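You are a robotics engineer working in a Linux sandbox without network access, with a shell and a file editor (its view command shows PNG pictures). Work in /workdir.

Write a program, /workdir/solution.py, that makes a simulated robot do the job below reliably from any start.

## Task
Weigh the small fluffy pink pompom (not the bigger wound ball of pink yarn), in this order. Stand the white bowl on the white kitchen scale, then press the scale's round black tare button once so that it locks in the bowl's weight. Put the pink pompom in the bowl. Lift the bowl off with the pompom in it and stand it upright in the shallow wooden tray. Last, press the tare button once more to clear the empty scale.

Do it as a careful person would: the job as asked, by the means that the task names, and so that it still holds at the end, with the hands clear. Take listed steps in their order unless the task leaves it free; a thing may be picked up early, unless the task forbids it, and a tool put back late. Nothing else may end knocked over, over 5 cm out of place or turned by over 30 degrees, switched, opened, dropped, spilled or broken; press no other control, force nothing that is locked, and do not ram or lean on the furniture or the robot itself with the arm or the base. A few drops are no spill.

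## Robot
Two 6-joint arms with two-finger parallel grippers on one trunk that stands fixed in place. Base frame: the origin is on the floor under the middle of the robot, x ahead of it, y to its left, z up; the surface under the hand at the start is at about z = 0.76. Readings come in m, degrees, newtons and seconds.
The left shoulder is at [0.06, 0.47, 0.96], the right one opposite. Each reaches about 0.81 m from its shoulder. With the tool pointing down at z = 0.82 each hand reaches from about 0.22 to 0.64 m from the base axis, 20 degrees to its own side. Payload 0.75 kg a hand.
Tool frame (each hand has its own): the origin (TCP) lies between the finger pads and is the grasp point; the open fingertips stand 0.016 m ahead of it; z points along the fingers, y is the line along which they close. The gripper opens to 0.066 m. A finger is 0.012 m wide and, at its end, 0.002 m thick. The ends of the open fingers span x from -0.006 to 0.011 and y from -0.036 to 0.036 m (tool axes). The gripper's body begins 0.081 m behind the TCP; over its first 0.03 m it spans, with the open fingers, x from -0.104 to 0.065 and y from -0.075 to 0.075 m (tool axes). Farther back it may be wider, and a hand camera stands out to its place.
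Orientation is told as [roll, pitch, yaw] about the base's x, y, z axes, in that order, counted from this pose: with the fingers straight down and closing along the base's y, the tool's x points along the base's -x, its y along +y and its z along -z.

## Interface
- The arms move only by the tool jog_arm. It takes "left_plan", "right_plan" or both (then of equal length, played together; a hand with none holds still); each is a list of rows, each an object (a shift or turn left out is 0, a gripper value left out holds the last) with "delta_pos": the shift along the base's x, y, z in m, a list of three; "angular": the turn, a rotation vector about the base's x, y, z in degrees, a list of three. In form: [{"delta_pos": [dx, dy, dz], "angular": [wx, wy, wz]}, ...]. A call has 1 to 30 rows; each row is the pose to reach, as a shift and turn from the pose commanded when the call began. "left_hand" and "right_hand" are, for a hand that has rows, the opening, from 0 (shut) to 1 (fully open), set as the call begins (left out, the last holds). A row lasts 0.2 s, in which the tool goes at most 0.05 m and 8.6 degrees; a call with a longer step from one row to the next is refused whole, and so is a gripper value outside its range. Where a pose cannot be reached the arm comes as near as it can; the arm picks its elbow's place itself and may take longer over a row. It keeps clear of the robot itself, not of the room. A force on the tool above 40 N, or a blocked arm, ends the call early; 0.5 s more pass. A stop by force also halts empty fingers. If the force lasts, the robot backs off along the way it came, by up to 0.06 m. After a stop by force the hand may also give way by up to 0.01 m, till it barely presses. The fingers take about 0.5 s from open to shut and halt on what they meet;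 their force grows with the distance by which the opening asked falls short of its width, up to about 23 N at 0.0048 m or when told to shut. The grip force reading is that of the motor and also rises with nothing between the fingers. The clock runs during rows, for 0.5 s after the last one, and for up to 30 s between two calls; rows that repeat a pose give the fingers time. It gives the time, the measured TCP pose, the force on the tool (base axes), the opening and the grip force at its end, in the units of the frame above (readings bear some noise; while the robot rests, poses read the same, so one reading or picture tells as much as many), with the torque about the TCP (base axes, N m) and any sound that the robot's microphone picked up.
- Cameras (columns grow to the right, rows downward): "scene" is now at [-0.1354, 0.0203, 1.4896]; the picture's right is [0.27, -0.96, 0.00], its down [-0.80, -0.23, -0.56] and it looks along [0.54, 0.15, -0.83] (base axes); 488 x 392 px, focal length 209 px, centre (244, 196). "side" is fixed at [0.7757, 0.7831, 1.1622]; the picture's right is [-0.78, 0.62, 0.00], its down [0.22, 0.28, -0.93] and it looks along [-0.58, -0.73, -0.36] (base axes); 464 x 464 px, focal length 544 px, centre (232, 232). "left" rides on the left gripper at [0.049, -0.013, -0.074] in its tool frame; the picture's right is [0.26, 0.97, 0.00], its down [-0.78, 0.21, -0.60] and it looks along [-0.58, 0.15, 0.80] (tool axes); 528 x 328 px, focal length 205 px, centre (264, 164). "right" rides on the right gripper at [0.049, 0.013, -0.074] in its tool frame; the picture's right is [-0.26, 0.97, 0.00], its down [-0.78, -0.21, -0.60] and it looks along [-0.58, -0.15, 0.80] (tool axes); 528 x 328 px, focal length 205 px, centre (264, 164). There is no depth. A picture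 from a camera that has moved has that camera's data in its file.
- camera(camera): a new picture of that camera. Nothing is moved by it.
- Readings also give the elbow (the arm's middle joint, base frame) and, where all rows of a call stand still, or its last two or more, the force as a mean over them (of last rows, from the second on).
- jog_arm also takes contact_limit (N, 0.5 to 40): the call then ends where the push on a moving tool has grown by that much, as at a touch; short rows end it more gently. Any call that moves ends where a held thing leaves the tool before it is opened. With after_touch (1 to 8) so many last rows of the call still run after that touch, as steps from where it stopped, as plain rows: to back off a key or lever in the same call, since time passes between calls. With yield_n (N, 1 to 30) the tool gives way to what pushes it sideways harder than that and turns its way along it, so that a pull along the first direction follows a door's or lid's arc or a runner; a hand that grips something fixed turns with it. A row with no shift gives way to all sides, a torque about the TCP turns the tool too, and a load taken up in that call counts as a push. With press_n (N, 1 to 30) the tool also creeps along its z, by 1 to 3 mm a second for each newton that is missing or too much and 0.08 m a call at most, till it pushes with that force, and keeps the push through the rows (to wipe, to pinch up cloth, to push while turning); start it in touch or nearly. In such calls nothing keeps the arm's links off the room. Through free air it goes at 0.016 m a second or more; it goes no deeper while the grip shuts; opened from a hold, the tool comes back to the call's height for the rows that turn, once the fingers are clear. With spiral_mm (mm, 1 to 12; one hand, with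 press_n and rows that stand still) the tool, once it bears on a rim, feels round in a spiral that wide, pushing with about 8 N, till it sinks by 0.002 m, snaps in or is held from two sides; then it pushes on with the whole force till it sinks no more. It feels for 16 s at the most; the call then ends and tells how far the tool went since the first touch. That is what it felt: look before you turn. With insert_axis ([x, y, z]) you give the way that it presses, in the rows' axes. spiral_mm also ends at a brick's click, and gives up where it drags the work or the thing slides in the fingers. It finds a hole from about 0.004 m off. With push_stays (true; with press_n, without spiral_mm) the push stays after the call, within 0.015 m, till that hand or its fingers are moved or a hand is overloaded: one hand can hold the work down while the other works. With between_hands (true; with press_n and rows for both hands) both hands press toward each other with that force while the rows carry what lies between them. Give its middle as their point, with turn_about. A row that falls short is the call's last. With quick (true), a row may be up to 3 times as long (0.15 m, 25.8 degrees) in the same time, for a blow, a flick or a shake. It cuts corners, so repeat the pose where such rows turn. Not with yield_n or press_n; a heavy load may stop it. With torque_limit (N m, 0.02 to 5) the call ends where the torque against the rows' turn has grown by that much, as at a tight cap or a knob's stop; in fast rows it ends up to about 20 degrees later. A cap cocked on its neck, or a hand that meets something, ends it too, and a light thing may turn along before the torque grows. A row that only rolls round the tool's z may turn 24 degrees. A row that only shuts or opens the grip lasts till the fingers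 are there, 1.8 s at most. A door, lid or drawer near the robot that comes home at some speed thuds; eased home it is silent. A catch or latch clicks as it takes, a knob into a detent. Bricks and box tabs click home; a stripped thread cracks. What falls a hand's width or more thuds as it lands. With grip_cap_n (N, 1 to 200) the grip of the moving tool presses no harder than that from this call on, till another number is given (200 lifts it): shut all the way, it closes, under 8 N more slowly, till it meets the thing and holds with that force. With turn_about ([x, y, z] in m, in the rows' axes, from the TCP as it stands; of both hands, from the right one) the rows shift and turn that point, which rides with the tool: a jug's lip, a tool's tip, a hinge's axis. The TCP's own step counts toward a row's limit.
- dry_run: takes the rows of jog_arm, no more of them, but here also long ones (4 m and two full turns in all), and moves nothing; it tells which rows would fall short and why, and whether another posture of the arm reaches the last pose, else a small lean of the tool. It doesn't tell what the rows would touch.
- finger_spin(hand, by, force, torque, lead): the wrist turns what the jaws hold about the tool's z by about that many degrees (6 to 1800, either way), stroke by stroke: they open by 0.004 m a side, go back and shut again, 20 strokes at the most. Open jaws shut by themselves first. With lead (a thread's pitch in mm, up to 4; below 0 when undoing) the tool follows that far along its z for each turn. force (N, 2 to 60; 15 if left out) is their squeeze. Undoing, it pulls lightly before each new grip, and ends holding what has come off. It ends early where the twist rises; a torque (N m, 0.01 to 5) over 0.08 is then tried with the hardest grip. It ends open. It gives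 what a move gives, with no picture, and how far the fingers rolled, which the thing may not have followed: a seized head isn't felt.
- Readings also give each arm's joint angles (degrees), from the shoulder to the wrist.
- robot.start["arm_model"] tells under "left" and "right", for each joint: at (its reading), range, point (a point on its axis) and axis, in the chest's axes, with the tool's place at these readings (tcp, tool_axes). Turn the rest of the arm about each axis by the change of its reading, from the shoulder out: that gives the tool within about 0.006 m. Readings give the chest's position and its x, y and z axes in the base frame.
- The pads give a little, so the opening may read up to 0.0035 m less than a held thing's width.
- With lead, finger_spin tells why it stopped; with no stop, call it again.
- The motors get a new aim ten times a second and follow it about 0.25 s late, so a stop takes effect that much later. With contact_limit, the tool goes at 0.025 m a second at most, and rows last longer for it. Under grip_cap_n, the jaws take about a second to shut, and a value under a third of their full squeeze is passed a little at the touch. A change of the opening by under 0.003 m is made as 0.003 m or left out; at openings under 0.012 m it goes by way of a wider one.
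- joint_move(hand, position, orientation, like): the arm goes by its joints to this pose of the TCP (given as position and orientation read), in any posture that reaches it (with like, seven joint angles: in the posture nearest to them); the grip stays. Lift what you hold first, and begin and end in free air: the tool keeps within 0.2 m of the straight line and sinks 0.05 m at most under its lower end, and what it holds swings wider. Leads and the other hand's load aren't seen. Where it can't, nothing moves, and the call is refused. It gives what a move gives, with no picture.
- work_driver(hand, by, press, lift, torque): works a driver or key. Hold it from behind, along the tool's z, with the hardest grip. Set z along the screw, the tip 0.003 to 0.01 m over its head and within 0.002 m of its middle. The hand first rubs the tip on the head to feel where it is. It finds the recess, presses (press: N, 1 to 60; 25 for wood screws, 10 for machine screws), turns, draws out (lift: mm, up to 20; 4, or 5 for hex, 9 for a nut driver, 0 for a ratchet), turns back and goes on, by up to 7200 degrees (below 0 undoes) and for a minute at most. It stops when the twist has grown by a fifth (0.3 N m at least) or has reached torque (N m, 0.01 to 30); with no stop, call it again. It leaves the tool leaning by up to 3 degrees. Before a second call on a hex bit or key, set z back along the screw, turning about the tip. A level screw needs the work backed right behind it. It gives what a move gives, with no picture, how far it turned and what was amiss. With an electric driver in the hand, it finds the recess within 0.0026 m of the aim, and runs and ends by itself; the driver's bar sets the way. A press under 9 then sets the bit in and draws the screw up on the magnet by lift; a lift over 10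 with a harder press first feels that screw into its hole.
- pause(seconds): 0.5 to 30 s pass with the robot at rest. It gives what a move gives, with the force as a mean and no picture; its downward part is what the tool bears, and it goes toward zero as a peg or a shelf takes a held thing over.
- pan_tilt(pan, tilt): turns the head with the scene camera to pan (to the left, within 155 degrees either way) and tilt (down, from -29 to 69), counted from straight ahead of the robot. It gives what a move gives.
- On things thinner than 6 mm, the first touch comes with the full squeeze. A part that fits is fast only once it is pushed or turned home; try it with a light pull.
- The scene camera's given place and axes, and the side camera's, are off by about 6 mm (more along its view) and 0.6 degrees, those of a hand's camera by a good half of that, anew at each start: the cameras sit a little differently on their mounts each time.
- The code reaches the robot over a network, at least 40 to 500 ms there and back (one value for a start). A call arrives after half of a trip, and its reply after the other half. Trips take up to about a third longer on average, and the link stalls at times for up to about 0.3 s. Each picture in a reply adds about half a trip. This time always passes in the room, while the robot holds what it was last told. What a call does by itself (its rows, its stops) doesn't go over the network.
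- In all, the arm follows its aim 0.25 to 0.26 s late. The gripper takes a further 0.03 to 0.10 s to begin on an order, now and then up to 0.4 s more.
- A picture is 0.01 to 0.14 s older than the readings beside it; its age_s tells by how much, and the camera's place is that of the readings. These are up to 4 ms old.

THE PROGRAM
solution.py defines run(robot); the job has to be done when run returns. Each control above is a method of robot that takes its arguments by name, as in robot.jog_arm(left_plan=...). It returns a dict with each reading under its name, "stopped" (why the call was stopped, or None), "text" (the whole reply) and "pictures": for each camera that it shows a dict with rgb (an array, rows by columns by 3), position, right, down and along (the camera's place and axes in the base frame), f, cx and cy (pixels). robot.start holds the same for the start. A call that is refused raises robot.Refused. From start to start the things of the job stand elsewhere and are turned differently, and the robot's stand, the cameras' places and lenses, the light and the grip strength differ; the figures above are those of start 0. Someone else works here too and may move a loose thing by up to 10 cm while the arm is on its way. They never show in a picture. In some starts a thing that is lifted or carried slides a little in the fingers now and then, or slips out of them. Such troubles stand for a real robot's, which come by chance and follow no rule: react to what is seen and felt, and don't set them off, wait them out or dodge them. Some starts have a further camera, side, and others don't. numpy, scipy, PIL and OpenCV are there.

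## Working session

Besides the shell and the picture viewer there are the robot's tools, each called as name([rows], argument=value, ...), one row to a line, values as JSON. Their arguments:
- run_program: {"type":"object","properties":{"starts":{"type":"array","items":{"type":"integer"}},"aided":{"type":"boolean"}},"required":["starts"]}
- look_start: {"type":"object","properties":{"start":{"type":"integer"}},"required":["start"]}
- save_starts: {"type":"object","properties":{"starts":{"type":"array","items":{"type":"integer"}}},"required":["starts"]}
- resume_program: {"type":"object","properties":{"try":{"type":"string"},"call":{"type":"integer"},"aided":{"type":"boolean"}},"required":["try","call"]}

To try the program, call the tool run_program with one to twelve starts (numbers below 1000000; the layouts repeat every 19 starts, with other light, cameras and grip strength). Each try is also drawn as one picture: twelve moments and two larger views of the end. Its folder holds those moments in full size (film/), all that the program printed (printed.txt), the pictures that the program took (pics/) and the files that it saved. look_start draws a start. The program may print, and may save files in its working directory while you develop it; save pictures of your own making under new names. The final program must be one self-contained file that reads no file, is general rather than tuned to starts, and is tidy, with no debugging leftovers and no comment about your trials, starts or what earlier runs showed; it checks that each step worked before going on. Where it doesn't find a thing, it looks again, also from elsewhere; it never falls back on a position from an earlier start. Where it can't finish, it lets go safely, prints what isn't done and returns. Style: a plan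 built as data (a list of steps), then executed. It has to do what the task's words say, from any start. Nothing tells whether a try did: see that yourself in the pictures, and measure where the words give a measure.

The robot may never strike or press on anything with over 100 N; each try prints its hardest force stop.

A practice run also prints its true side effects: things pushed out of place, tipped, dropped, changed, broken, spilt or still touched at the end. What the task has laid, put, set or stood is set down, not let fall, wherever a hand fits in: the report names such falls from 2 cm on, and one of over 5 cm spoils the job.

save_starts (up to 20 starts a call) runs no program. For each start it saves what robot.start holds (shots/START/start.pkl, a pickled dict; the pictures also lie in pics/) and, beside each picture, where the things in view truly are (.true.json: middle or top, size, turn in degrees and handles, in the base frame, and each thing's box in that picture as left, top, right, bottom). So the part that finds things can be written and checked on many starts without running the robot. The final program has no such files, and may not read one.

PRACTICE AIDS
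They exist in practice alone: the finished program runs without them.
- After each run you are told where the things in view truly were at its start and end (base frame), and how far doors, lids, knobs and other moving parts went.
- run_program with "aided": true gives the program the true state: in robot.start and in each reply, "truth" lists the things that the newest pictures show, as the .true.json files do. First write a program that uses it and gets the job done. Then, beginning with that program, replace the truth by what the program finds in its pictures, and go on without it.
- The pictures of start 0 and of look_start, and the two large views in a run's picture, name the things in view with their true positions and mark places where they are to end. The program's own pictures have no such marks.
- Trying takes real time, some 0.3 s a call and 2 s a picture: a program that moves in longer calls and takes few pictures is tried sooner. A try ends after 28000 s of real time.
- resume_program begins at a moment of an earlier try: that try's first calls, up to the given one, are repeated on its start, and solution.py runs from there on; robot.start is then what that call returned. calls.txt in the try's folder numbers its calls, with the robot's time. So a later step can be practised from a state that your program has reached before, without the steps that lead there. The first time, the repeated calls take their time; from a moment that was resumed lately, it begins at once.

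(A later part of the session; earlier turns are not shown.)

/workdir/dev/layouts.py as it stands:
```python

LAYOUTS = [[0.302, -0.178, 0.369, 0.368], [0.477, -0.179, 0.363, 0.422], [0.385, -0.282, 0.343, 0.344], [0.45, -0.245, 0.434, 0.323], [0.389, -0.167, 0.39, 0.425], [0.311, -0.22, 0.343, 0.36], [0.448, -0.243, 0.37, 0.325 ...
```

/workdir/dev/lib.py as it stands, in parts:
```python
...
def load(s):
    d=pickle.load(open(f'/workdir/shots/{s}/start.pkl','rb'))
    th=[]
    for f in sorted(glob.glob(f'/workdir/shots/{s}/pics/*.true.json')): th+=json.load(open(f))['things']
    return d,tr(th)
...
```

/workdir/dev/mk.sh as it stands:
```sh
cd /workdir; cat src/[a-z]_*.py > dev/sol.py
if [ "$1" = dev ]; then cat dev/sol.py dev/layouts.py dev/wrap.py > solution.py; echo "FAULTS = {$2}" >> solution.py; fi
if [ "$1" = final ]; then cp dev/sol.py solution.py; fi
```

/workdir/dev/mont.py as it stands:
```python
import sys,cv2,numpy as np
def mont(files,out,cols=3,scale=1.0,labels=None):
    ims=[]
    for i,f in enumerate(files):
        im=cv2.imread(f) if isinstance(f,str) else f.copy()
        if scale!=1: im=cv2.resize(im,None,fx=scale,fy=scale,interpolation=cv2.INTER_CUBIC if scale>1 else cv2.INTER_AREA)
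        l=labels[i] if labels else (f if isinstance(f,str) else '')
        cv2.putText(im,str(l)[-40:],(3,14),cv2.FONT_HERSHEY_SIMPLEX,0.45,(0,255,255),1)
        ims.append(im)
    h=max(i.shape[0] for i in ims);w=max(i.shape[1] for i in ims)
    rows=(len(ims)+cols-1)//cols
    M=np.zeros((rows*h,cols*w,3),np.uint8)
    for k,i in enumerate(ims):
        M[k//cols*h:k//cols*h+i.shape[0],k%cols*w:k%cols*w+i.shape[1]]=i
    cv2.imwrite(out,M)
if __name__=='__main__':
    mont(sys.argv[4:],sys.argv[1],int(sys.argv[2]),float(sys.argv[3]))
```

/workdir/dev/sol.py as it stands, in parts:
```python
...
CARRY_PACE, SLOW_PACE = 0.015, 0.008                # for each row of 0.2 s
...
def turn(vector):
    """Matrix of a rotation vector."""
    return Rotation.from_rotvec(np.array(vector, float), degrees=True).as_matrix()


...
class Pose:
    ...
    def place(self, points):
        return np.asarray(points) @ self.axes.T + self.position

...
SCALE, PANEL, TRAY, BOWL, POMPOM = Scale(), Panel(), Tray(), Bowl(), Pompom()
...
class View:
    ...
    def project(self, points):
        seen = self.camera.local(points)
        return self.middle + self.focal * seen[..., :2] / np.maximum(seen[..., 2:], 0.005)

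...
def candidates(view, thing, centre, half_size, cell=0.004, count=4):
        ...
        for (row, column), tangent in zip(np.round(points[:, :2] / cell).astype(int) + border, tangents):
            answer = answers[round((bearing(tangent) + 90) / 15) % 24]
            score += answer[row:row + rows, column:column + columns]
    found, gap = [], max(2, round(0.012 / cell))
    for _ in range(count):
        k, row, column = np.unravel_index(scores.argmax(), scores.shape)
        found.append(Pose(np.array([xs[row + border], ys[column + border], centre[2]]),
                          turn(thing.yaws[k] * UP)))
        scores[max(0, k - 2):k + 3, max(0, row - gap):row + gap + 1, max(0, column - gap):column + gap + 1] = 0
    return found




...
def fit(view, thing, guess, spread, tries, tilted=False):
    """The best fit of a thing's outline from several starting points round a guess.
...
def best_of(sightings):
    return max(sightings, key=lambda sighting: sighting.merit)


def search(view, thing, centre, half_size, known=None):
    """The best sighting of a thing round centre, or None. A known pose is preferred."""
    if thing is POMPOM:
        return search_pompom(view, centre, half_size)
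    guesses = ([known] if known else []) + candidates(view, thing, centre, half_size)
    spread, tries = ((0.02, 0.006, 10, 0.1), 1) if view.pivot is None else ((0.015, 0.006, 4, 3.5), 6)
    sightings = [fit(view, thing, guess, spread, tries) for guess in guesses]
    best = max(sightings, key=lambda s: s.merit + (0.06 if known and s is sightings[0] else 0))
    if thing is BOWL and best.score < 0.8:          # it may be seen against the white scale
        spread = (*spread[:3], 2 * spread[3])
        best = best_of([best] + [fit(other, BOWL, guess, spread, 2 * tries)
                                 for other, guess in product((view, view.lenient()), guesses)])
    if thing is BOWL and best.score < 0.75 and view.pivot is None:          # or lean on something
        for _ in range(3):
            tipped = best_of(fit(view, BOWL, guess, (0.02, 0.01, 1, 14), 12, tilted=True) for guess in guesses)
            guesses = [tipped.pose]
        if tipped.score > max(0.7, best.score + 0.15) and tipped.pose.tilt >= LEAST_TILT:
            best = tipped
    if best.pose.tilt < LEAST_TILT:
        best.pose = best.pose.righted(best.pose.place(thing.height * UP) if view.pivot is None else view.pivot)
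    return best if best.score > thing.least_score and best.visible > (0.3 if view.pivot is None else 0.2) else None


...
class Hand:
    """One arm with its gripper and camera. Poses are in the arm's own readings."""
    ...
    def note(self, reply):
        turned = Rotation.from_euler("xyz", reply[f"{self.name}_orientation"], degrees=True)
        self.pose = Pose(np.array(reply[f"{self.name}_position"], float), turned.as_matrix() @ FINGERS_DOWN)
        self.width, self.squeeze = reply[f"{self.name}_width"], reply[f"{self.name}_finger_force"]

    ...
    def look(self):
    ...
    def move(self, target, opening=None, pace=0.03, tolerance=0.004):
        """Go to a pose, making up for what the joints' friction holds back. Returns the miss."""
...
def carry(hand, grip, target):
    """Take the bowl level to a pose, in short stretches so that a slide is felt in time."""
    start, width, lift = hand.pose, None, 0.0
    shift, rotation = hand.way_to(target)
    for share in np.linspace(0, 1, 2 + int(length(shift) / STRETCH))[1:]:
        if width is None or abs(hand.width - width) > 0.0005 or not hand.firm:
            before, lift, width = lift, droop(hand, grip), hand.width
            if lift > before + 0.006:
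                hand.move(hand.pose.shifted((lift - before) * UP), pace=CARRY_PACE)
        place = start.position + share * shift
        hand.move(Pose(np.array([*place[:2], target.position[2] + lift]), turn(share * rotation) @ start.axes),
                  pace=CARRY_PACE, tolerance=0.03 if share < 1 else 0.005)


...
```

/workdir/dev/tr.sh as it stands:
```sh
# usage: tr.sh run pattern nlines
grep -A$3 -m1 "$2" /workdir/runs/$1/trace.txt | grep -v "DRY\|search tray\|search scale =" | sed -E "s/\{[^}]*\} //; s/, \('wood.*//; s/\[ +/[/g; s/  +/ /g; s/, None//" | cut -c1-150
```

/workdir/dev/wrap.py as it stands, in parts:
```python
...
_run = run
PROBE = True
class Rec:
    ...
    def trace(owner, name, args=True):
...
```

run_program(starts=[103,104,105,106,107,108])

```text
start 103: the program ran to its end; ended at 185 s after 151 calls; force stops 0; side effects: none; picture: runs/015_start103/film.png
truly, at the start (base frame, m): cereal bowl middle [0.345, -0.308, 0.794], turned -34.0 degrees; kitchen scale pan top [0.448, 0.0, 0.778], turned -90.0 degrees; kitchen scale tare button middle [0.344, -0.055, 0.779], slid to -0.0 (shut 0.0, open 0.002); pompom middle [0.424, 0.147, 0.78]; bowl top [0.345, -0.308, 0.768], turned -34.0 degrees; wooden tray top [0.381, 0.36, 0.763], turned -71.0 degrees; pompom tie middle [0.479, 0.147, 0.764]; kitchen scale middle [0.43, 0.0, 0.769], turned -90.0 degrees; wooden tray middle [0.381, 0.36, 0.775], turned -71.0 degrees; cream second upper arch middle [0.589, 0.21, 0.781], turned to 168.0 degrees (shut 0.0, open 180.0); cream second lower arch middle [0.589, 0.21, 0.772], turned to 168.0 degrees (shut 0.0, open 180.0); pompom middle [0.659, 0.148, 0.786]; pompom maker half middle [0.672, 0.214, 0.785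], turned 1.0 degrees; pompom hanging loop middle [0.675, 0.099, 0.765]; pompom maker middle [0.672, 0.214, 0.768], turned 1.0 degrees
truly, at the end (base frame, m): cereal bowl middle [0.378, 0.359, 0.798], turned -39.0 degrees; kitchen scale pan top [0.448, 0.0, 0.778], turned -90.0 degrees; pompom middle [0.38, 0.36, 0.793]; bowl top [0.378, 0.359, 0.772], turned -39.0 degrees; wooden tray top [0.381, 0.36, 0.763], turned -71.0 degrees; pompom tie middle [0.389, 0.361, 0.778]; wooden tray middle [0.381, 0.36, 0.775], turned -71.0 degrees; pompom maker half middle [0.55, 0.51, 0.785], turned -78.0 degrees; red first upper arch middle [0.544, 0.505, 0.782], turned to 0.0 degrees (shut 0.0, open 180.0); red first lower arch middle [0.544, 0.505, 0.771], turned to 0.0 degrees (shut 0.0, open 180.0); index card middle [0.525, -0.405, 0.761], turned -87.0 degrees; red second upper arch middle [0.556, 0.515, 0.782], turned to -0.0 degrees (shut 0.0, open 180.0); red second lower arch middle [0.556, 0.515, 0.771], turned to -0.0 degrees (shut 0.0, open 180.0); pompom maker middle [0.55, 0.51, 0.768], turned -78.0 degrees; ink pad middle [0.565, -0.55, 0.768], turned -90.0 degrees; orange first upper arch middle [0.549, 0.654, 0.781], turned to 0.0 degrees (shut 0.0, open 180.0)
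truly, parts that move: kitchen scale tare button slides from 0 (shut) to 2 (open) mm: -0 at the start, -0 to 2 on the way, -0 at the end; cream second upper arch turns from 0 (shut) to 180 (open) degrees: 168 at the start, 168 to 168 on the way, 168 at the end; cream second lower arch turns from 0 (shut) to 180 (open) degrees: 168 at the start, 168 to 168 on the way, 168 at the end; red first upper arch turns from 0 (shut) to 180 (open) degrees: 0 at the start, 0 to 0 on the way, 0 at the end; red first lower arch turns from 0 (shut) to 180 (open) degrees: 0 at the start, 0 to 0 on the way, 0 at the end; red second upper arch turns from 0 (shut) to 180 (open) degrees: -0 at the start, -0 to -0 on the way, -0 at the end; red second lower arch turns from 0 (shut) to 180 (open) degrees: -0 at the start, -0 to -0 on the way, -0 at the end; yarn winder spindle turns from 0 (shut) to 360 (open) degrees: 0 at the start, 0 to 0 on the way, 0 at the end
Done: stand the bowl on the scale.
Done: tare the scale with the bowl on it.
Done: put the pompom in the bowl.
Done: stand the bowl in the tray.
Done: clear the empty scale.

start 104: the program ran to its end; ended at 174 s after 144 calls; force stops 0; side effects: none; picture: runs/015_start104/film.png
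truly, at the start (base frame, m): cereal bowl middle [0.303, -0.265, 0.794], turned 167.0 degrees; kitchen scale pan top [0.448, 0.0, 0.778], turned -90.0 degrees; kitchen scale tare button middle [0.344, -0.055, 0.779], slid to -0.0 (shut 0.0, open 0.002); pompom middle [0.424, 0.147, 0.78]; bowl top [0.303, -0.265, 0.768], turned 167.0 degrees; wooden tray top [0.309, 0.255, 0.763], turned -92.0 degrees; kitchen scale middle [0.43, 0.0, 0.769], turned -90.0 degrees; pompom tie middle [0.479, 0.147, 0.764]; wooden tray middle [0.309, 0.255, 0.775], turned -92.0 degrees; index card middle [0.525, -0.405, 0.761], turned -87.0 degrees; cream second upper arch middle [0.589, 0.21, 0.781], turned to 168.0 degrees (shut 0.0, open 180.0); cream second lower arch middle [0.589, 0.21, 0.772], turned to 168.0 degrees (shut 0.0, open 180.0); loose yarn middle [0.657, -0.271, 0.773]; pompom middle [0.659, 0.148, 0.786]; rubber stamp middle [0.63, -0.445, 0.798], turned -84.0 degrees; pompom maker half middle [0.672, 0.214, 0.785], turned 1.0 degrees
truly, at the end (base frame, m): cereal bowl middle [0.311, 0.255, 0.798], turned 121.0 degrees; kitchen scale pan top [0.448, 0.0, 0.778], turned -90.0 degrees; kitchen scale tare button middle [0.344, -0.055, 0.779], slid to -0.0 (shut 0.0, open 0.002); pompom middle [0.316, 0.252, 0.792]; bowl top [0.311, 0.255, 0.772], turned 121.0 degrees; wooden tray top [0.309, 0.255, 0.763], turned -92.0 degrees; pompom tie middle [0.304, 0.246, 0.777]; wooden tray middle [0.309, 0.255, 0.775], turned -92.0 degrees; pompom maker half middle [0.55, 0.51, 0.785], turned -78.0 degrees; red first upper arch middle [0.544, 0.505, 0.782], turned to 0.0 degrees (shut 0.0, open 180.0); index card middle [0.525, -0.405, 0.761], turned -87.0 degrees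; red first lower arch middle [0.544, 0.505, 0.771], turned to 0.0 degrees (shut 0.0, open 180.0); ink pad middle [0.565, -0.55, 0.768], turned -90.0 degrees; rubber stamp middle [0.63, -0.445, 0.798], turned -84.0 degrees; orange first upper arch middle [0.549, 0.654, 0.781], turned to 0.0 degrees (shut 0.0, open 180.0); pompom maker half middle [0.565, 0.655, 0.785], turned -98.0 degrees
truly, parts that move: kitchen scale tare button slides from 0 (shut) to 2 (open) mm: -0 at the start, -0 to 2 on the way, -0 at the end; cream second upper arch turns from 0 (shut) to 180 (open) degrees: 168 at the start, 168 to 168 on the way, 168 at the end; cream second lower arch turns from 0 (shut) to 180 (open) degrees: 168 at the start, 168 to 168 on the way, 168 at the end; red first upper arch turns from 0 (shut) to 180 (open) degrees: 0 at the start, 0 to 0 on the way, 0 at the end; red first lower arch turns from 0 (shut) to 180 (open) degrees: 0 at the start, 0 to 0 on the way, 0 at the end; orange first upper arch turns from 0 (shut) to 180 (open) degrees: 0 at the start, 0 to 0 on the way, 0 at the end; yarn winder spindle turns from 0 (shut) to 360 (open) degrees: 0 at the start, 0 to 0 on the way, 0 at the end; cream first upper arch turns from 0 (shut) to 180 (open) degrees: 172 at the start, 172 to 172 on the way, 172 at the end
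Done: stand the bowl on the scale.
Done: tare the scale with the bowl on it.
Done: put the pompom in the bowl.
Done: stand the bowl in the tray.
Done: clear the empty scale.

start 105: the program ran to its end; ended at 189 s after 163 calls; force stops 0; side effects: none; picture: runs/015_start105/film.png
truly, at the start (base frame, m): cereal bowl middle [0.39, -0.26, 0.794], turned -72.0 degrees; kitchen scale pan top [0.448, 0.0, 0.778], turned -90.0 degrees; kitchen scale tare button middle [0.344, -0.055, 0.779], slid to -0.0 (shut 0.0, open 0.002); pompom middle [0.424, 0.147, 0.78]; bowl top [0.39, -0.26, 0.768], turned -72.0 degrees; wooden tray top [0.32, 0.337, 0.763], turned 95.0 degrees; kitchen scale middle [0.43, 0.0, 0.769], turned -90.0 degrees; pompom tie middle [0.479, 0.147, 0.764]; wooden tray middle [0.32, 0.337, 0.775], turned 95.0 degrees; cream second upper arch middle [0.589, 0.21, 0.781], turned to 168.0 degrees (shut 0.0, open 180.0); index card middle [0.525, -0.405, 0.761], turned -87.0 degrees; cream second lower arch middle [0.589, 0.21, 0.772], turned to 168.0 degrees (shut 0.0, open 180.0)
truly, at the end (base frame, m): cereal bowl middle [0.322, 0.34, 0.798], turned -86.0 degrees; kitchen scale pan top [0.448, 0.0, 0.778], turned -90.0 degrees; kitchen scale tare button middle [0.344, -0.055, 0.779], slid to -0.0 (shut 0.0, open 0.002); pompom middle [0.329, 0.333, 0.792]; bowl top [0.322, 0.34, 0.772], turned -86.0 degrees; wooden tray top [0.32, 0.337, 0.763], turned 95.0 degrees; pompom tie middle [0.335, 0.36, 0.779]; wooden tray middle [0.32, 0.337, 0.775], turned 95.0 degrees; pompom maker half middle [0.55, 0.51, 0.785], turned -78.0 degrees; red first upper arch middle [0.544, 0.505, 0.782], turned to 0.0 degrees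 (shut 0.0, open 180.0); red first lower arch middle [0.544, 0.505, 0.771], turned to 0.0 degrees (shut 0.0, open 180.0); index card middle [0.525, -0.405, 0.761], turned -87.0 degrees; red second upper arch middle [0.556, 0.515, 0.782], turned to -0.0 degrees (shut 0.0, open 180.0); red second lower arch middle [0.556, 0.515, 0.771], turned to -0.0 degrees (shut 0.0, open 180.0); pompom maker middle [0.55, 0.51, 0.768], turned -78.0 degrees; ink pad middle [0.565, -0.55, 0.768], turned -90.0 degrees
truly, parts that move: kitchen scale tare button slides from 0 (shut) to 2 (open) mm: -0 at the start, -0 to 2 on the way, -0 at the end; cream second upper arch turns from 0 (shut) to 180 (open) degrees: 168 at the start, 168 to 168 on the way, 168 at the end; cream second lower arch turns from 0 (shut) to 180 (open) degrees: 168 at the start, 168 to 168 on the way, 168 at the end; red first upper arch turns from 0 (shut) to 180 (open) degrees: 0 at the start, 0 to 0 on the way, 0 at the end; red first lower arch turns from 0 (shut) to 180 (open) degrees: 0 at the start, 0 to 0 on the way, 0 at the end; orange first upper arch turns from 0 (shut) to 180 (open) degrees: 0 at the start, 0 to 0 on the way, 0 at the end; yarn winder spindle turns from 0 (shut) to 360 (open) degrees: 0 at the start, 0 to 0 on the way, 0 at the end; yarn winder crank turns from 0 (shut) to 360 (open) degrees: 0 at the start, 0 to 0 on the way, 0 at the end
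Trying to stand the bowl on the scale: the bowl hangs loose in the fingers.
Done: stand the bowl on the scale.
Done: tare the scale with the bowl on it.
Done: put the pompom in the bowl.
Done: stand the bowl in the tray.
Done: clear the empty scale.

start 106: the program ran to its end; ended at 186 s after 137 calls; force stops 0; side effects: none; picture: runs/015_start106/film.png
truly, at the start (base frame, m): cereal bowl middle [0.443, -0.231, 0.794], turned -17.0 degrees; kitchen scale pan top [0.448, 0.0, 0.778], turned -90.0 degrees; kitchen scale tare button middle [0.344, -0.055, 0.779], slid to -0.0 (shut 0.0, open 0.002); pompom middle [0.424, 0.147, 0.78]; bowl top [0.443, -0.231, 0.768], turned -17.0 degrees; wooden tray top [0.398, 0.32, 0.763], turned 166.0 degrees; kitchen scale middle [0.43, 0.0, 0.769], turned -90.0 degrees; pompom tie middle [0.479, 0.147, 0.764]; wooden tray middle [0.398, 0.32, 0.775], turned 166.0 degrees; cream second upper arch middle [0.589, 0.21, 0.781], turned to 168.0 degrees (shut 0.0, open 180.0); cream second lower arch middle [0.589, 0.21, 0.772], turned to 168.0 degrees (shut 0.0, open 180.0); pompom middle [0.659, 0.148, 0.786]; pompom maker half middle [0.672, 0.214, 0.785], turned 1.0 degrees; pompom hanging loop middle [0.675, 0.099, 0.765]; index card middle [0.525, -0.405, 0.761], turned -87.0 degrees; loose yarn middle [0.657, -0.271, 0.773]
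truly, at the end (base frame, m): cereal bowl middle [0.397, 0.322, 0.798], turned 3.0 degrees; kitchen scale pan top [0.448, 0.0, 0.778], turned -90.0 degrees; kitchen scale tare button middle [0.344, -0.055, 0.779], slid to -0.0 (shut 0.0, open 0.002); pompom middle [0.407, 0.317, 0.792]; bowl top [0.397, 0.322, 0.772], turned 3.0 degrees; wooden tray top [0.398, 0.32, 0.763], turned 166.0 degrees; pompom tie middle [0.398, 0.341, 0.778]; wooden tray middle [0.398, 0.32, 0.775], turned 166.0 degrees; pompom maker half middle [0.55, 0.51, 0.785], turned -78.0 degrees; red first upper arch middle [0.544, 0.505, 0.782], turned to 0.0 degrees (shut 0.0, open 180.0); index card middle [0.525, -0.405, 0.761], turned -87.0 degrees; red first lower arch middle [0.544, 0.505, 0.771], turned to 0.0 degrees (shut 0.0, open 180.0); red second upper arch middle [0.556, 0.515, 0.782], turned to -0.0 degrees (shut 0.0, open 180.0); ink pad middle [0.565, -0.55, 0.768], turned -90.0 degrees; orange first upper arch middle [0.549, 0.654, 0.781], turned to 0.0 degrees (shut 0.0, open 180.0); rubber stamp middle [0.63, -0.445, 0.798], turned -84.0 degrees
truly, parts that move: kitchen scale tare button slides from 0 (shut) to 2 (open) mm: -0 at the start, -0 to 2 on the way, -0 at the end; cream second upper arch turns from 0 (shut) to 180 (open) degrees: 168 at the start, 168 to 168 on the way, 168 at the end; cream second lower arch turns from 0 (shut) to 180 (open) degrees: 168 at the start, 168 to 168 on the way, 168 at the end; red first upper arch turns from 0 (shut) to 180 (open) degrees: 0 at the start, 0 to 0 on the way, 0 at the end; red first lower arch turns from 0 (shut) to 180 (open) degrees: 0 at the start, 0 to 0 on the way, 0 at the end; red second upper arch turns from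 0 (shut) to 180 (open) degrees: -0 at the start, -0 to -0 on the way, -0 at the end; orange first upper arch turns from 0 (shut) to 180 (open) degrees: 0 at the start, 0 to 0 on the way, 0 at the end; yarn winder spindle turns from 0 (shut) to 360 (open) degrees: 0 at the start, 0 to 0 on the way, 0 at the end
Done: stand the bowl on the scale.
Done: tare the scale with the bowl on it.
Done: put the pompom in the bowl.
Done: stand the bowl in the tray.
Done: clear the empty scale.

start 107: the program ran to its end; ended at 164 s after 137 calls; force stops 0; side effects: none; picture: runs/015_start107/film.png
truly, at the start (base frame, m): cereal bowl middle [0.437, -0.184, 0.794], turned 90.0 degrees; kitchen scale pan top [0.448, 0.0, 0.778], turned -90.0 degrees; kitchen scale tare button middle [0.344, -0.055, 0.779], slid to -0.0 (shut 0.0, open 0.002); pompom middle [0.424, 0.147, 0.78]; bowl top [0.437, -0.184, 0.768], turned 90.0 degrees; wooden tray top [0.329, 0.423, 0.763], turned 116.0 degrees; pompom tie middle [0.479, 0.147, 0.764]; kitchen scale middle [0.43, 0.0, 0.769], turned -90.0 degrees; cream second upper arch middle [0.589, 0.21, 0.781], turned to 168.0 degrees (shut 0.0, open 180.0); cream second lower arch middle [0.589, 0.21, 0.772], turned to 168.0 degrees (shut 0.0, open 180.0); wooden tray middle [0.329, 0.423, 0.775], turned 116.0 degrees; pompom middle [0.659, 0.148, 0.786]; pompom maker half middle [0.672, 0.214, 0.785], turned 1.0 degrees; pompom maker middle [0.672, 0.214, 0.768], turned 1.0 degrees; pompom hanging loop middle [0.675, 0.099, 0.765]; red first upper arch middle [0.544, 0.505, 0.782], turned to 0.0 degrees (shut 0.0, open 180.0)
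truly, at the end (base frame, m): cereal bowl middle [0.329, 0.424, 0.798], turned 97.0 degrees; kitchen scale pan top [0.448, 0.0, 0.778], turned -90.0 degrees; kitchen scale tare button middle [0.344, -0.055, 0.779], slid to -0.0 (shut 0.0, open 0.002); pompom middle [0.334, 0.417, 0.792]; bowl top [0.329, 0.424, 0.772], turned 97.0 degrees; wooden tray top [0.329, 0.423, 0.763], turned 117.0 degrees; pompom tie middle [0.333, 0.444, 0.779]; wooden tray middle [0.329, 0.423, 0.775], turned 117.0 degrees; pompom maker half middle [0.55, 0.51, 0.785], turned -78.0 degrees; red first upper arch middle [0.544, 0.505, 0.782], turned to 0.0 degrees (shut 0.0, open 180.0); index card middle [0.525, -0.405, 0.761], turned -87.0 degrees; red first lower arch middle [0.544, 0.505, 0.771], turned to 0.0 degrees (shut 0.0, open 180.0); pompom maker middle [0.55, 0.51, 0.768], turned -78.0 degrees; ink pad middle [0.565, -0.55, 0.768], turned -90.0 degrees; orange first upper arch middle [0.549, 0.654, 0.781], turned to 0.0 degrees (shut 0.0, open 180.0); rubber stamp middle [0.63, -0.445, 0.798], turned -84.0 degrees
truly, parts that move: kitchen scale tare button slides from 0 (shut) to 2 (open) mm: -0 at the start, -0 to 2 on the way, -0 at the end; cream second upper arch turns from 0 (shut) to 180 (open) degrees: 168 at the start, 168 to 168 on the way, 168 at the end; cream second lower arch turns from 0 (shut) to 180 (open) degrees: 168 at the start, 168 to 168 on the way, 168 at the end; red first upper arch turns from 0 (shut) to 180 (open) degrees: 0 at the start, 0 to 0 on the way, 0 at the end; red first lower arch turns from 0 (shut) to 180 (open) degrees: 0 at the start, 0 to 0 on the way, 0 at the end; orange first upper arch turns from 0 (shut) to 180 (open) degrees: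 0 at the start, 0 to 0 on the way, 0 at the end; yarn winder spindle turns from 0 (shut) to 360 (open) degrees: 0 at the start, 0 to 0 on the way, 0 at the end; cream first upper arch turns from 0 (shut) to 180 (open) degrees: 172 at the start, 172 to 172 on the way, 172 at the end
Done: stand the bowl on the scale.
Done: tare the scale with the bowl on it.
Done: put the pompom in the bowl.
Done: stand the bowl in the tray.
Done: clear the empty scale.

start 108: the program ran to its end; ended at 177 s after 146 calls; force stops 0; side effects: none; picture: runs/015_start108/film.png
truly, at the start (base frame, m): cereal bowl middle [0.355, -0.185, 0.794], turned -10.0 degrees; kitchen scale pan top [0.448, 0.05, 0.778], turned -90.0 degrees; kitchen scale tare button middle [0.344, -0.005, 0.779], slid to -0.0 (shut 0.0, open 0.002); pompom middle [0.424, 0.197, 0.78]; bowl top [0.355, -0.185, 0.768], turned -10.0 degrees; wooden tray top [0.354, 0.441, 0.763], turned 129.0 degrees; kitchen scale middle [0.43, 0.05, 0.769], turned -90.0 degrees; index card middle [0.525, -0.355, 0.761], turned -87.0 degrees; pompom tie middle [0.479, 0.197, 0.764]; loose yarn middle [0.657, -0.221, 0.773]; wooden tray middle [0.354, 0.441, 0.775], turned 129.0 degrees
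truly, at the end (base frame, m): cereal bowl middle [0.357, 0.445, 0.798], turned -21.0 degrees; kitchen scale pan top [0.448, 0.05, 0.778], turned -90.0 degrees; kitchen scale tare button middle [0.344, -0.005, 0.779], slid to -0.0 (shut 0.0, open 0.002); pompom middle [0.366, 0.445, 0.792]; bowl top [0.357, 0.445, 0.772], turned -21.0 degrees; wooden tray top [0.354, 0.441, 0.763], turned 129.0 degrees; pompom tie middle [0.359, 0.426, 0.777]; wooden tray middle [0.354, 0.441, 0.775], turned 129.0 degrees; index card middle [0.525, -0.355, 0.761], turned -87.0 degrees; pompom maker half middle [0.55, 0.56, 0.785], turned -78.0 degrees; red first upper arch middle [0.544, 0.555, 0.782], turned to 0.0 degrees (shut 0.0, open 180.0); red first lower arch middle [0.544, 0.555, 0.771], turned to 0.0 degrees (shut 0.0, open 180.0); ink pad middle [0.565, -0.5, 0.768], turned -90.0 degrees; red second upper arch middle [0.556, 0.565, 0.782], turned to -0.0 degrees (shut 0.0, open 180.0); red second lower arch middle [0.556, 0.565, 0.771], turned to -0.0 degrees (shut 0.0, open 180.0); pompom maker middle [0.55, 0.56, 0.768], turned -78.0 degrees
truly, parts that move: kitchen scale tare button slides from 0 (shut) to 2 (open) mm: -0 at the start, -0 to 2 on the way, -0 at the end; red first upper arch turns from 0 (shut) to 180 (open) degrees: 0 at the start, 0 to 0 on the way, 0 at the end; red second upper arch turns from 0 (shut) to 180 (open) degrees: -0 at the start, -0 to -0 on the way, -0 at the end; red second lower arch turns from 0 (shut) to 180 (open) degrees: -0 at the start, -0 to -0 on the way, -0 at the end; red first lower arch turns from 0 (shut) to 180 (open) degrees: 0 at the start, 0 to 0 on the way, 0 at the end; yarn winder spindle turns from 0 (shut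) to 360 (open) degrees: 0 at the start, 0 to 0 on the way, 0 at the end; cream second upper arch turns from 0 (shut) to 180 (open) degrees: 168 at the start, 168 to 168 on the way, 168 at the end; cream second lower arch turns from 0 (shut) to 180 (open) degrees: 168 at the start, 168 to 168 on the way, 168 at the end
Done: stand the bowl on the scale.
Done: tare the scale with the bowl on it.
Done: put the pompom in the bowl.
Done: stand the bowl in the tray.
Done: clear the empty scale.
```

```bash
cd /workdir && cat > dev/press3.py <<'E'
import sys,glob,pickle,re,numpy as np,cv2
sys.path.insert(0,'/workdir/dev'); import sol as S
from lib import Rof
rows=[]; tiles=[]
class R: pass
for d in sorted(sum((glob.glob('/workdir/runs/%s*'%a) for a in sys.argv[1:]),[])):
    s,log=pickle.load(open(d+'/rec.pkl','rb'))
    rob=R(); rob.start=s; H={}
    last=None; k=0
    probes=[i for i,l in enumerate(log) if l[0]=='probe']
    for l in open(d+'/trace.txt'):
        m=re.search(r"search scale's button = S\(\[(.*?)\] yaw(\S+)",l)
        if m: last=S.Pose(np.array(m[1].split(),float),S.turn(float(m[2])*S.UP)); n=0
        if 'contact_limit' in l:
            n+=1
            if 'click' in l:
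                i=probes[k]; k+=1; h=log[i][1]['camera']; r=log[i-1][2]
                hand=H.setdefault(h,None) or S.Hand(rob,h); H[h]=hand
                hand.note(r); P=hand.pose
                e=(P.place(S.FINGERTIP)-last.place(S.SCALE.button))*1000
                rob.camera=lambda camera: log[i][2]
                v=hand.look(); sg=S.search(v,S.PANEL,last.position,(0.02,0.02),last)
                e2=(hand.pose.place(S.FINGERTIP)-sg.apparent.place(S.SCALE.button))*1000 if sg else np.full(3,np.nan)
                print(d.split('/')[-1],i,h,'read',np.round(e,1),'seen',np.round(e2,1),sg and round(sg.score,2),'lean',round(180-P.tilt),'calls',n)
                rows.append([*e,*e2])
                c=v.project(hand.pose.place(S.FINGERTIP)).astype(int); im=np.pad(v.rgb.astype(np.uint8),((60,60),(60,60),(0,0)))
                tiles.append(cv2.resize(im[c[1]+20:c[1]+100,c[0]+15:c[0]+105],None,fx=3,fy=3,interpolation=cv2.INTER_CUBIC))
Rr=np.array(rows); print('mean',np.round(np.nanmean(Rr,0),1),'sd',np.round(np.nanstd(Rr,0),1))
while len(tiles)%4: tiles.append(0*tiles[0])
cv2.imwrite('/workdir/dev/m1.png',np.vstack([np.hstack(tiles[i:i+4]) for i in range(0,len(tiles),4)])[...,::-1])
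E
python3 dev/press3.py 015; grep -c click runs/015*/trace.txt; grep -B12 -m1 "click" runs/015_start103/trace.txt | cut -c1-170
```

```text
015_start103 57 right read [ 1.   1.9 -4.5] seen [ 0.1  0.5 -2.1] 0.82 lean 11 calls 3
015_start103 145 right read [-0.7  0.3 -2.5] seen [-0.5 -0.6 -2.5] 0.78 lean 4 calls 1
015_start104 51 right read [ 1.4  0.2 -2.9] seen [ 0.7  0.6 -2.4] 0.74 lean 8 calls 1
015_start104 138 right read [ 0.1 -0.3 -2.7] seen [-0.5  0.1 -1.9] 0.72 lean 1 calls 1
015_start105 75 right read [ 3.   1.9 -1.3] seen [ 1.4  2.4 -1. ] 0.82 lean 9 calls 1
015_start105 157 right read [ 1.7 -0.  -1. ] seen [ 0.4  0.4 -0.8] 0.97 lean 1 calls 1
015_start106 48 right read [-2.  -3.3 -1.9] seen [-2.6 -3.5 -1.5] 0.7 lean 8 calls 1
015_start106 131 right read [ 1.3 -0.6 -1.6] seen [ 1.  -0.2 -2. ] 0.7 lean 1 calls 1
015_start107 48 right read [-1.7 -2.  -1.2] seen [-1.6 -2.3 -1.2] 0.76 lean 8 calls 1
015_start107 131 right read [ 0.5 -0.2 -1.7] seen [ 0.2  0.2 -1.9] 0.78 lean 1 calls 1
015_start108 51 right read [-1.6 -1.3 -1.5] seen [-2.4 -1.4 -0.6] 0.83 lean 8 calls 2
015_start108 140 right read [-0.7  1.4 -1.7] seen [-1.   0.5 -0.7] 0.81 lean 1 calls 1
mean [ 0.2 -0.2 -2.  -0.4 -0.3 -1.6] sd [1.5 1.5 0.9 1.2 1.5 0.6]
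runs/015_start103/trace.txt:2
runs/015_start104/trace.txt:2
runs/015_start105/trace.txt:2
runs/015_start106/trace.txt:2
runs/015_start107/trace.txt:2
runs/015_start108/trace.txt:2
    text_width  = 0.048
49 t60 r d [  3   6 -54] [0 0 0] {} -> [0.3388, -0.0669, 0.8615] F [2.4, 3.6, 6.0] w 0.0 21  
50 PIC right []
    search scale's button = S([ 0.4336 -0.0149  0.7599] yaw-6 tilt0 slant[2. 2.] s1.00 v1.00)
51 t62 r d [  3   0 -37] [0 0 0] {} -> [0.3402, -0.0657, 0.8243] F [1.3, 5.7, 5.1] w 0.0 21  
52 PIC right []
    search scale's button = S([ 0.436  -0.017   0.7603] yaw-7 tilt0 slant[1. 1.] s0.98 v0.90)
53 t64 r d [  4   0 -13] [0 0 0] {} -> [0.3428, -0.0677, 0.8087] F [-4.4, -3.8, 4.8] w 0.0 21  
54 PIC right []
    search scale's button = S([ 0.4361 -0.0183  0.763 ] yaw-7 tilt0 slant[1. 1.] s0.90 v0.80)
55 t66 r d [ 11  13 -36] [0 0 0] {'contact_limit': 8} -> [0.3418, -0.0689, 0.7996] F [5.3, 8.8, -3.4] w 0.0 20  ['stopped in row 3 (right hand): the force on the tool cha
56 t67 r d [ 12  15 -27] [ 1 -1  0] {'contact_limit': 12} -> [0.3441, -0.0666, 0.7992] F [6.2, 9.0, -1.2] w 0.0 21  ['stopped in row 4 (right hand): the force on the tool
57 t69 r d [  9  13 -26] [0 0 0] {'contact_limit': 18} -> [0.3467, -0.0628, 0.7955] F [3.7, 6.5, -0.6] w 0.0 21  ['heard: click', 'stopped in row 5 (right hand): the forc
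```

View /workdir/dev/m1.png

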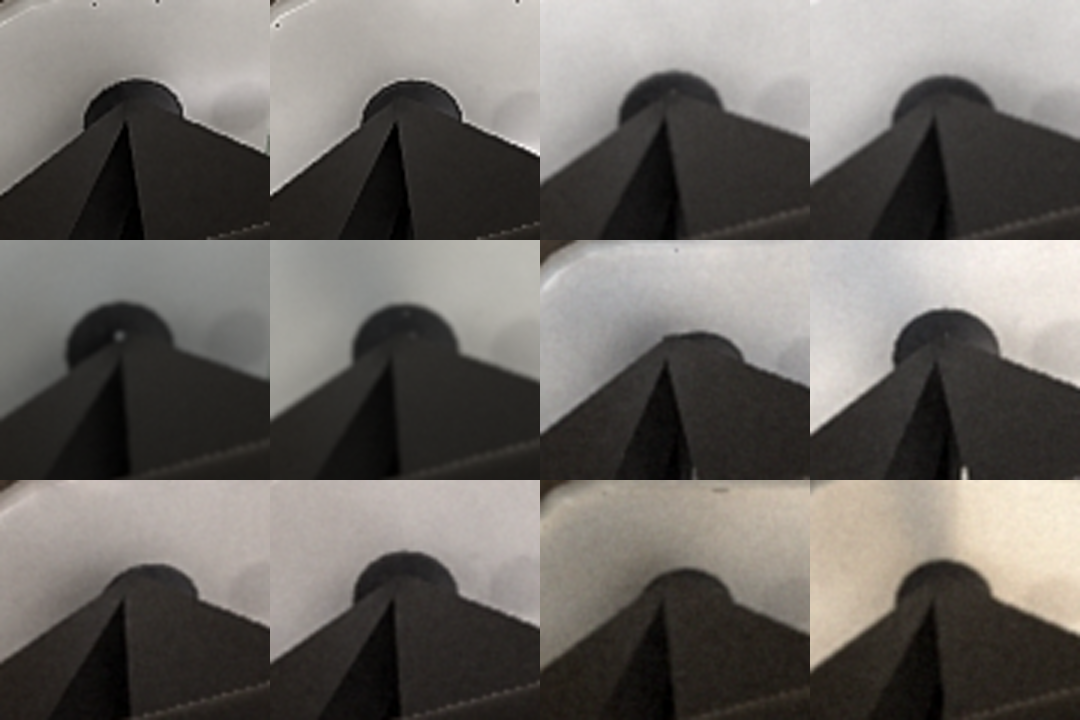

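```bash
cd /workdir && for d in runs/015*; do grep "search scale's button" $d/trace.txt | sed -E 's/.* s([0-9.]+) v([0-9.]+).*/\1\/\2/; s/.*None/None/' | tr '\n' ' '; echo; done; bash dev/tr.sh 015_start105 "grip_cap" 60
```

```text
1.00/1.00 1.00/1.00 0.98/0.90 0.90/0.80 1.00/1.00 1.00/1.00 1.00/1.00 1.00/0.90 0.97/0.80 1.00/1.00 
1.00/0.98 1.00/0.94 1.00/0.90 0.89/0.78 1.00/1.00 1.00/0.98 1.00/0.98 1.00/0.84 0.97/0.76 1.00/1.00 
0.96/0.98 1.00/0.94 0.98/0.90 0.90/0.80 1.00/1.00 1.00/0.98 0.98/0.98 0.98/0.84 0.95/0.76 1.00/1.00 
1.00/1.00 0.96/0.98 0.95/0.90 0.78/0.82 1.00/1.00 1.00/1.00 1.00/0.98 0.93/0.90 0.92/0.78 1.00/1.00 
1.00/1.00 0.96/0.98 0.98/0.90 0.87/0.80 1.00/1.00 1.00/1.00 1.00/0.98 1.00/0.90 0.90/0.80 1.00/1.00 
1.00/1.00 0.95/0.98 0.93/0.90 0.77/0.80 1.00/1.00 1.00/1.00 1.00/0.98 0.98/0.90 0.97/0.78 1.00/1.00 
15 t16 r d [0 0 0] [0 0 0] -> [0.3798, -0.3281, 0.8054] F [-0.1, 1.4, 5.9] w 0.0092 33 
16 t17 r d [0 0 50] [0 0 0] -> [0.3703, -0.3317, 0.8388] F [-0.5, 1.1, -13.5] w 0.0092 34 
17 t18 r d [10 4 17] [1 -2 -1] -> [0.379, -0.3285, 0.8554] F [2.0, 1.5, -11.5] w 0.0178 33 
18 t20 r d [0 0 0] [0 0 0] -> [0.3797, -0.3286, 0.856] F [2.7, 0.9, -10.8] w 0.0174 33 
19 t21 r d [0 0 0] [0 0 0] -> [0.3801, -0.3285, 0.8564] F [2.9, 1.3, -10.0] w 0.0174 33 
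20 t22 r d [0 0 0] [0 0 0] -> [0.3804, -0.3281, 0.8568] F [3.3, 1.7, -10.2] w 0.0174 33 
21 t24 r d [0 0 0] [0 0 0] -> [0.3808, -0.3281, 0.8571] F [3.1, 1.5, -9.2] w 0.0174 32 
 !! SETBACK the bowl hangs loose in the fingers
22 t25 r d [0 0 0] [0 0 0] -> [0.381, -0.3279, 0.8573] F [3.9, 1.2, -9.4] w 0.0174 33 
23 t26 r d [0 0 8] [0 0 0] -> [0.3806, -0.3283, 0.8628] F [0.1, 0.6, -13.2] w 0.0174 34 
24 t31 r d [0 0 0] [0 0 0] -> [0.3872, -0.3269, 0.8466] F [2.5, -0.5, 4.6] w 0.0163 33 
 lower right = 0.0124
25 t32 r d [0 0 0] [0 0 0] -> [0.3868, -0.3273, 0.8457] F [-2.3, -2.8, 4.7] w 0.0462 1 
26 t34 r d [-9 -25 80] [0 0 0] -> [0.375, -0.3505, 0.914] F [0.2, 0.6, -9.3] w 0.0462 0 
27 t35 r d [-75 -70 136] [-17 4 8] -> [0.3045, -0.4202, 1.0546] F [1.8, 1.2, -7.5] w 0.0659 0 
29 PIC scene []
 search bowl = S([0.3812 -0.2795 0.7714] yaw-0 tilt0 slant[-0. -0.] s0.92 v1.00)
 search pompom = S([0.4186 0.1491 0.76 ] yaw0 tilt0 slant[0. 0.] s0.83 v1.00)
 seated pompom bowl = False
 choose right = P([0.4242 -0.0627 0.829 ] [19. 0. -19.])
 choose right = P([0.3769 -0.3531 0.811 ] [19. 0. -11.])
32 t39 r d [66 32 -140] [18 -1 -11] -> [0.3677, -0.3887, 0.9258] F [1.5, 0.5, 5.8] w 0.0459 0 
33 t40 r d [2 0 -11] [1 2 0] -> [0.3676, -0.3879, 0.9116] F [-7.0, -0.8, 1.2] w 0.0459 0 
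34 t40 r d [2 0 3] [0 -1 0] -> [0.3704, -0.3893, 0.9132] F [-10.0, -0.9, -1.5] w 0.0459 0 
35 PIC right []
 search bowl = S([0.3923 -0.2906 0.7547] yaw-0 tilt0 slant[-3. -1.] s1.00 v0.54)
36 t42 r d [4 16 -55] [-4 -1 0] -> [0.3783, -0.374, 0.8645] F [2.0, -1.0, 5.3] w 0.0459 0 
37 t42 r d [-4 0 -6] [0 1 0] -> [0.3749, -0.3734, 0.8577] F [2.5, -0.9, 5.9] w 0.0459 0 
38 PIC right []
 search bowl = S([0.3919 -0.2878 0.7543] yaw-0 tilt0 slant[-3. -2.] s1.00 v0.39)
39 t45 r d [4 17 -52] [1 -1 0] -> [0.3793, -0.3567, 0.8044] F [2.7, -1.2, 6.3] w 0.0459 0 
40 PIC right []
 search bowl = S([0.3898 -0.2842 0.7547] yaw-0 tilt0 slant[-1. -0.] s0.82 v0.24)
41 t48 r d [0 0 0] [0 0 0] -> [0.379, -0.3543, 0.8045] F [-3.8, -0.6, 4.6] w 0.0092 33 
42 t49 r d [0 0 50] [0 0 0] -> [0.3705, -0.3577, 0.8381] F [-0.3, 1.4, -14.0] w 0.0089 33 
43 t50 r d [9 3 16] [1 -2 -1] -> [0.3786, -0.3555, 0.8543] F [1.6, -0.4, -12.3] w 0.0089 33 
44 PIC right []
 droop right = 0.0019
45 t51 r d [5 32 2] [0 0 -1] -> [0.3867, -0.3232, 0.8655] F [-10.0, -4.3, -1.3] w 0.0089 33 
46 t52 r d [3 32 -9] [-1 1 -1] -> [0.3901, -0.2912, 0.8576] F [-11.2, -5.5, -1.1] w 0.0089 33 
47 t54 r d [5 33 -1] [1 0 -1] -> [0.3949, -0.2583, 0.855] F [-12.2, -7.0, -1.3] w 0.0089 33 
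48 t55 r d [5 32 1] [0 0 -1] -> [0.4002, -0.2266, 0.8564] F [-11.3, -6.9, -2.3] w 0.0089 33 
49 t56 r d [5 33 0] [0 0 -1] -> [0.4065, -0.1943, 0.8554] F [-11.7, -8.8, -0.9] w 0.0089 33 
50 t57 r d [4 33 1] [0 0 -1] -> [0.4116, -0.1611, 0.856] F [-11.3, -10.1, -1.9] w 0.0089 33 
51 t58 r d [5 32 0] [0 0 -1] -> [0.4167, -0.1294, 0.8555] F [-11.5, -11.6, -2.3] w 0.0089 33 
52 t59 r d [5 33 1] [0 0 -1] -> [0.4213, -0.0965, 0.8555] F [-12.6, -12.7, -2.7] w 0.0089 33 
53 t60 r d [6 32 1] [0 0 -1] -> [0.4277, -0.0646, 0.8553] F [-13.1, -13.8, -3.2] w 0.0089 33 
54 PIC right []
 droop right = 0.0009
55 PIC scene []
 search bowl = S([4.441e-01 1.000e-04 8.056e-01] yaw0 tilt0 slant[-0. 0.] s0.81 v0.86)
 seat_from scale = [0.0066 0.0037 -0. ]
56 t62 r d [7 4 -24] [0 0 0] -> [0.4327, -0.0598, 0.8321] F [-12.5, -11.2, 0.7] w 0.0089 33 
57 t67 r d [0 0 0] [0 0 0] -> [0.4355, -0.0563, 0.8296] F [-7.5, -8.5, 4.3] w 0.0089 33 
 lower right = 0.0079
58 t69 r d [0 0 0] [0 0 0] -> [0.4355, -0.0568, 0.8276] F [-3.2, -3.8, 3.0] w 0.0459 0 
```

```bash
cd /workdir && sed -i 's/^PROBE = True/PROBE = False/' dev/wrap.py && bash dev/mk.sh dev "" && (python3 -m pyflakes dev/sol.py; python3 -m pycodestyle --max-line-length=112 dev/sol.py) 2>&1 | head; awk 'length>110{print FILENAME": "FNR": "length}' dev/sol.py; python3 - <<'E'
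import ast,re,collections
s=open('/workdir/dev/sol.py').read(); t=ast.parse(s)
names=set()
for n in ast.walk(t):
    if isinstance(n,(ast.FunctionDef,ast.ClassDef)): names.add(n.name)
    elif isinstance(n,ast.Name) and isinstance(n.ctx,ast.Store): names.add(n.id)
    elif isinstance(n,ast.Attribute) and isinstance(n.ctx,ast.Store): names.add(n.attr)
    elif isinstance(n,ast.alias): names.add(n.asname or n.name)
    elif isinstance(n,ast.arg): names.add(n.arg)
print([n for n in names if len(re.findall(r'\b%s\b'%n,s))<2])
print(re.findall(r'\S[^\n]*\n\n?(?:def|class|@data|# ---)[^\n]*',s)[:20])
E
python3 --version; grep -h " w 0.00[0-9]* " runs/01[2-5]*/trace.txt | grep grip_cap | grep -o "w 0.0[0-9]* [0-9]*" | awk '$2>0.004{print $3}' | sort -n | uniq -c | tr '\n' ';'
```

```text
python3.13: No module named pyflakes
python3.13: No module named pycodestyle
dev/sol.py: 384: 111
dev/sol.py: 451: 111
dev/sol.py: 456: 111
dev/sol.py: 457: 115
dev/sol.py: 856: 111
['__matmul__', 'run']
['# ------------------------------------------------------------------ geometry\n\ndef turn(vector):', '@dataclass\nclass Pose:', '# where another thing is to stand on it, give or take the play.\n\nclass Scale:', 'return np.concatenate([*fingers, list(body), list(camera)])\n# ------------------------------------------------------------------ pictures', '@dataclass\nclass Sighting:', '# ------------------------------------------------------------------ the hands\n\nclass Setback(Exception):', '# ------------------------------------------------------ what stands where\n\nclass Table:', '# ---------------------------------------------------------------- the actions\n\ndef rim_grips(hand, bowl):', '# ------------------------------------------------------------------- the plan\n\n@dataclass']
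Python 3.13.15
      3 4;      5 22;      1 24;      2 26;      1 27;      3 29;      1 30;      3 32;     39 33;
```

View /workdir/runs/015_start105/film.png

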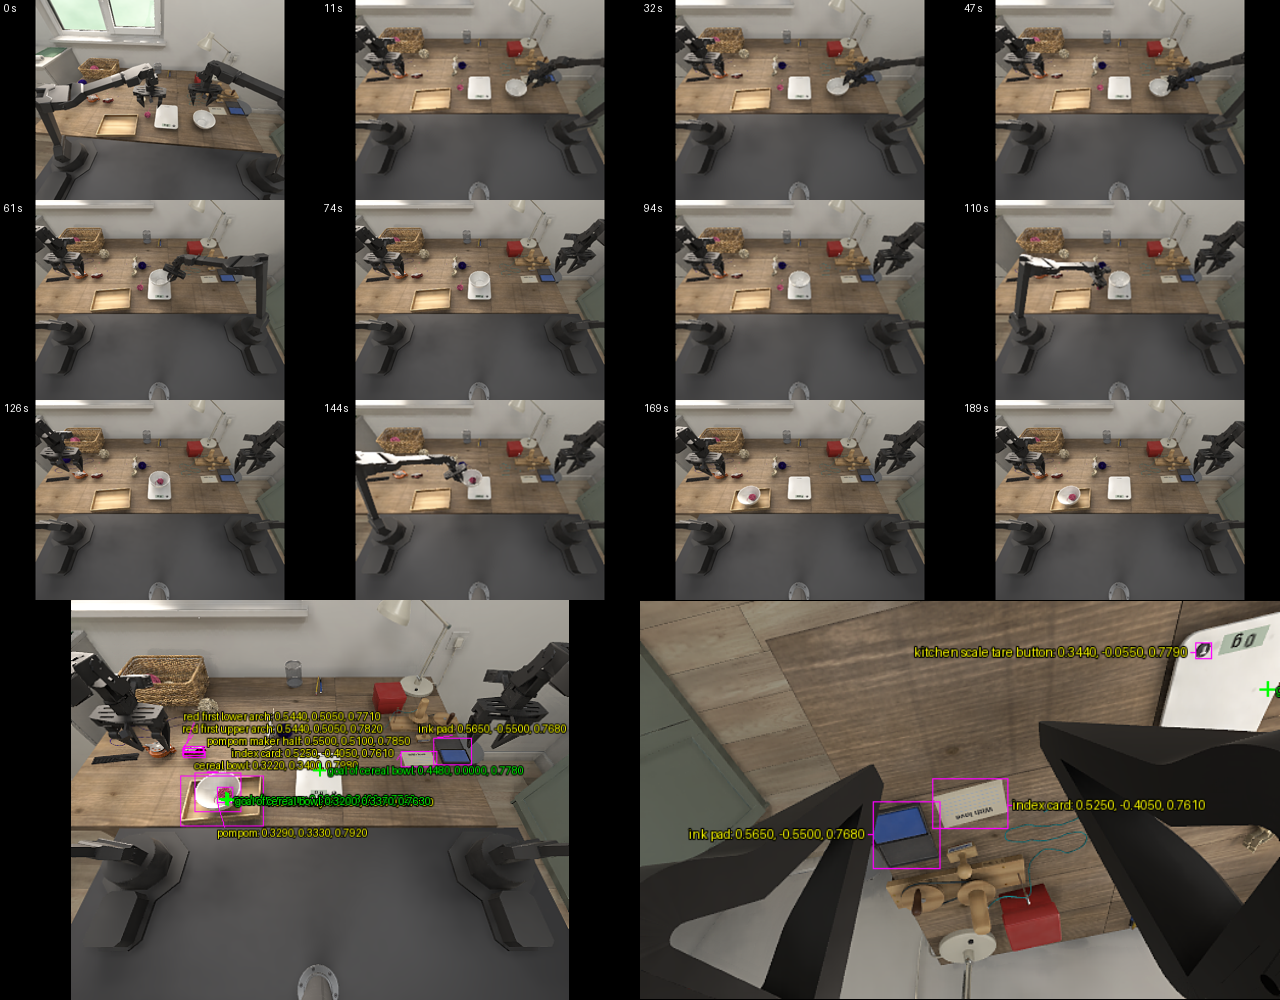

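```bash
cd /workdir && python3 - <<'E'
def sub(p,a,b):
    s=open(p).read(); assert s.count(a)==1,(p,a,s.count(a)); open(p,'w').write(s.replace(a,b))
s=open('src/c_view.py').read(); open('src/c_view.py','w').write('\n\n'+s.rstrip('\n')+'\n')
sub('src/c_view.py','''        scores[max(0, k - 2):k + 3, max(0, row - gap):row + gap + 1, max(0, column - gap):column + gap + 1] = 0
''','''        scores[tuple(slice(max(0, at - span), at + span + 1)
                     for at, span in ((k, 2), (row, gap), (column, gap)))] = 0
''')
sub('src/d_fit.py','''    spread, tries = ((0.02, 0.006, 10, 0.1), 1) if view.pivot is None else ((0.015, 0.006, 4, 3.5), 6)
''','''    from_head = view.pivot is None
    spread, tries = ((0.02, 0.006, 10, 0.1), 1) if from_head else ((0.015, 0.006, 4, 3.5), 6)
''')
sub('src/d_fit.py','''    if thing is BOWL and best.score < 0.75 and view.pivot is None:          # or lean on something
        for _ in range(3):
            tipped = best_of(fit(view, BOWL, guess, (0.02, 0.01, 1, 14), 12, tilted=True) for guess in guesses)
''','''    if thing is BOWL and best.score < 0.75 and from_head:                   # or lean on something
        for _ in range(3):
            tipped = best_of(fit(view, BOWL, guess, (0.02, 0.01, 1, 14), 12, tilted=True)
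                             for guess in guesses)
''')
sub('src/d_fit.py','''UP) if view.pivot is None else view.pivot)
    return best if best.score > thing.least_score and best.visible > (0.3 if view.pivot is None else 0.2) else None
''','''UP) if from_head else view.pivot)
    return best if best.score > thing.least_score and best.visible > (0.3 if from_head else 0.2) else None
''')
sub('src/g_steps.py','''        hand.move(Pose(np.array([*place[:2], target.position[2] + lift]), turn(share * rotation) @ start.axes),
                  pace=CARRY_PACE, tolerance=0.03 if share < 1 else 0.005)
''','''        place[2] = target.position[2] + lift
        hand.move(Pose(place, turn(share * rotation) @ start.axes),
                  pace=CARRY_PACE, tolerance=0.03 if share < 1 else 0.005)
''')
sub('src/f_table.py','# ------------------------------------------------------ what stands where','# ---------------------------------------------------------- what stands where')
E
bash dev/mk.sh dev ""; awk 'length>110{print FILENAME": "FNR": "length}' dev/sol.py; grep -n "^# ---" dev/sol.py; python3 -c "import sys; sys.path.insert(0,'dev'); import sol"
```

```text
30:# ------------------------------------------------------------------ geometry
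143:# ---------------------------------------------------------------- the things
249:# ------------------------------------------------------------------ pictures
507:# ------------------------------------------------------------------ the hands
669:# ---------------------------------------------------------- what stands where
781:# ---------------------------------------------------------------- the actions
961:# ------------------------------------------------------------------- the plan
```

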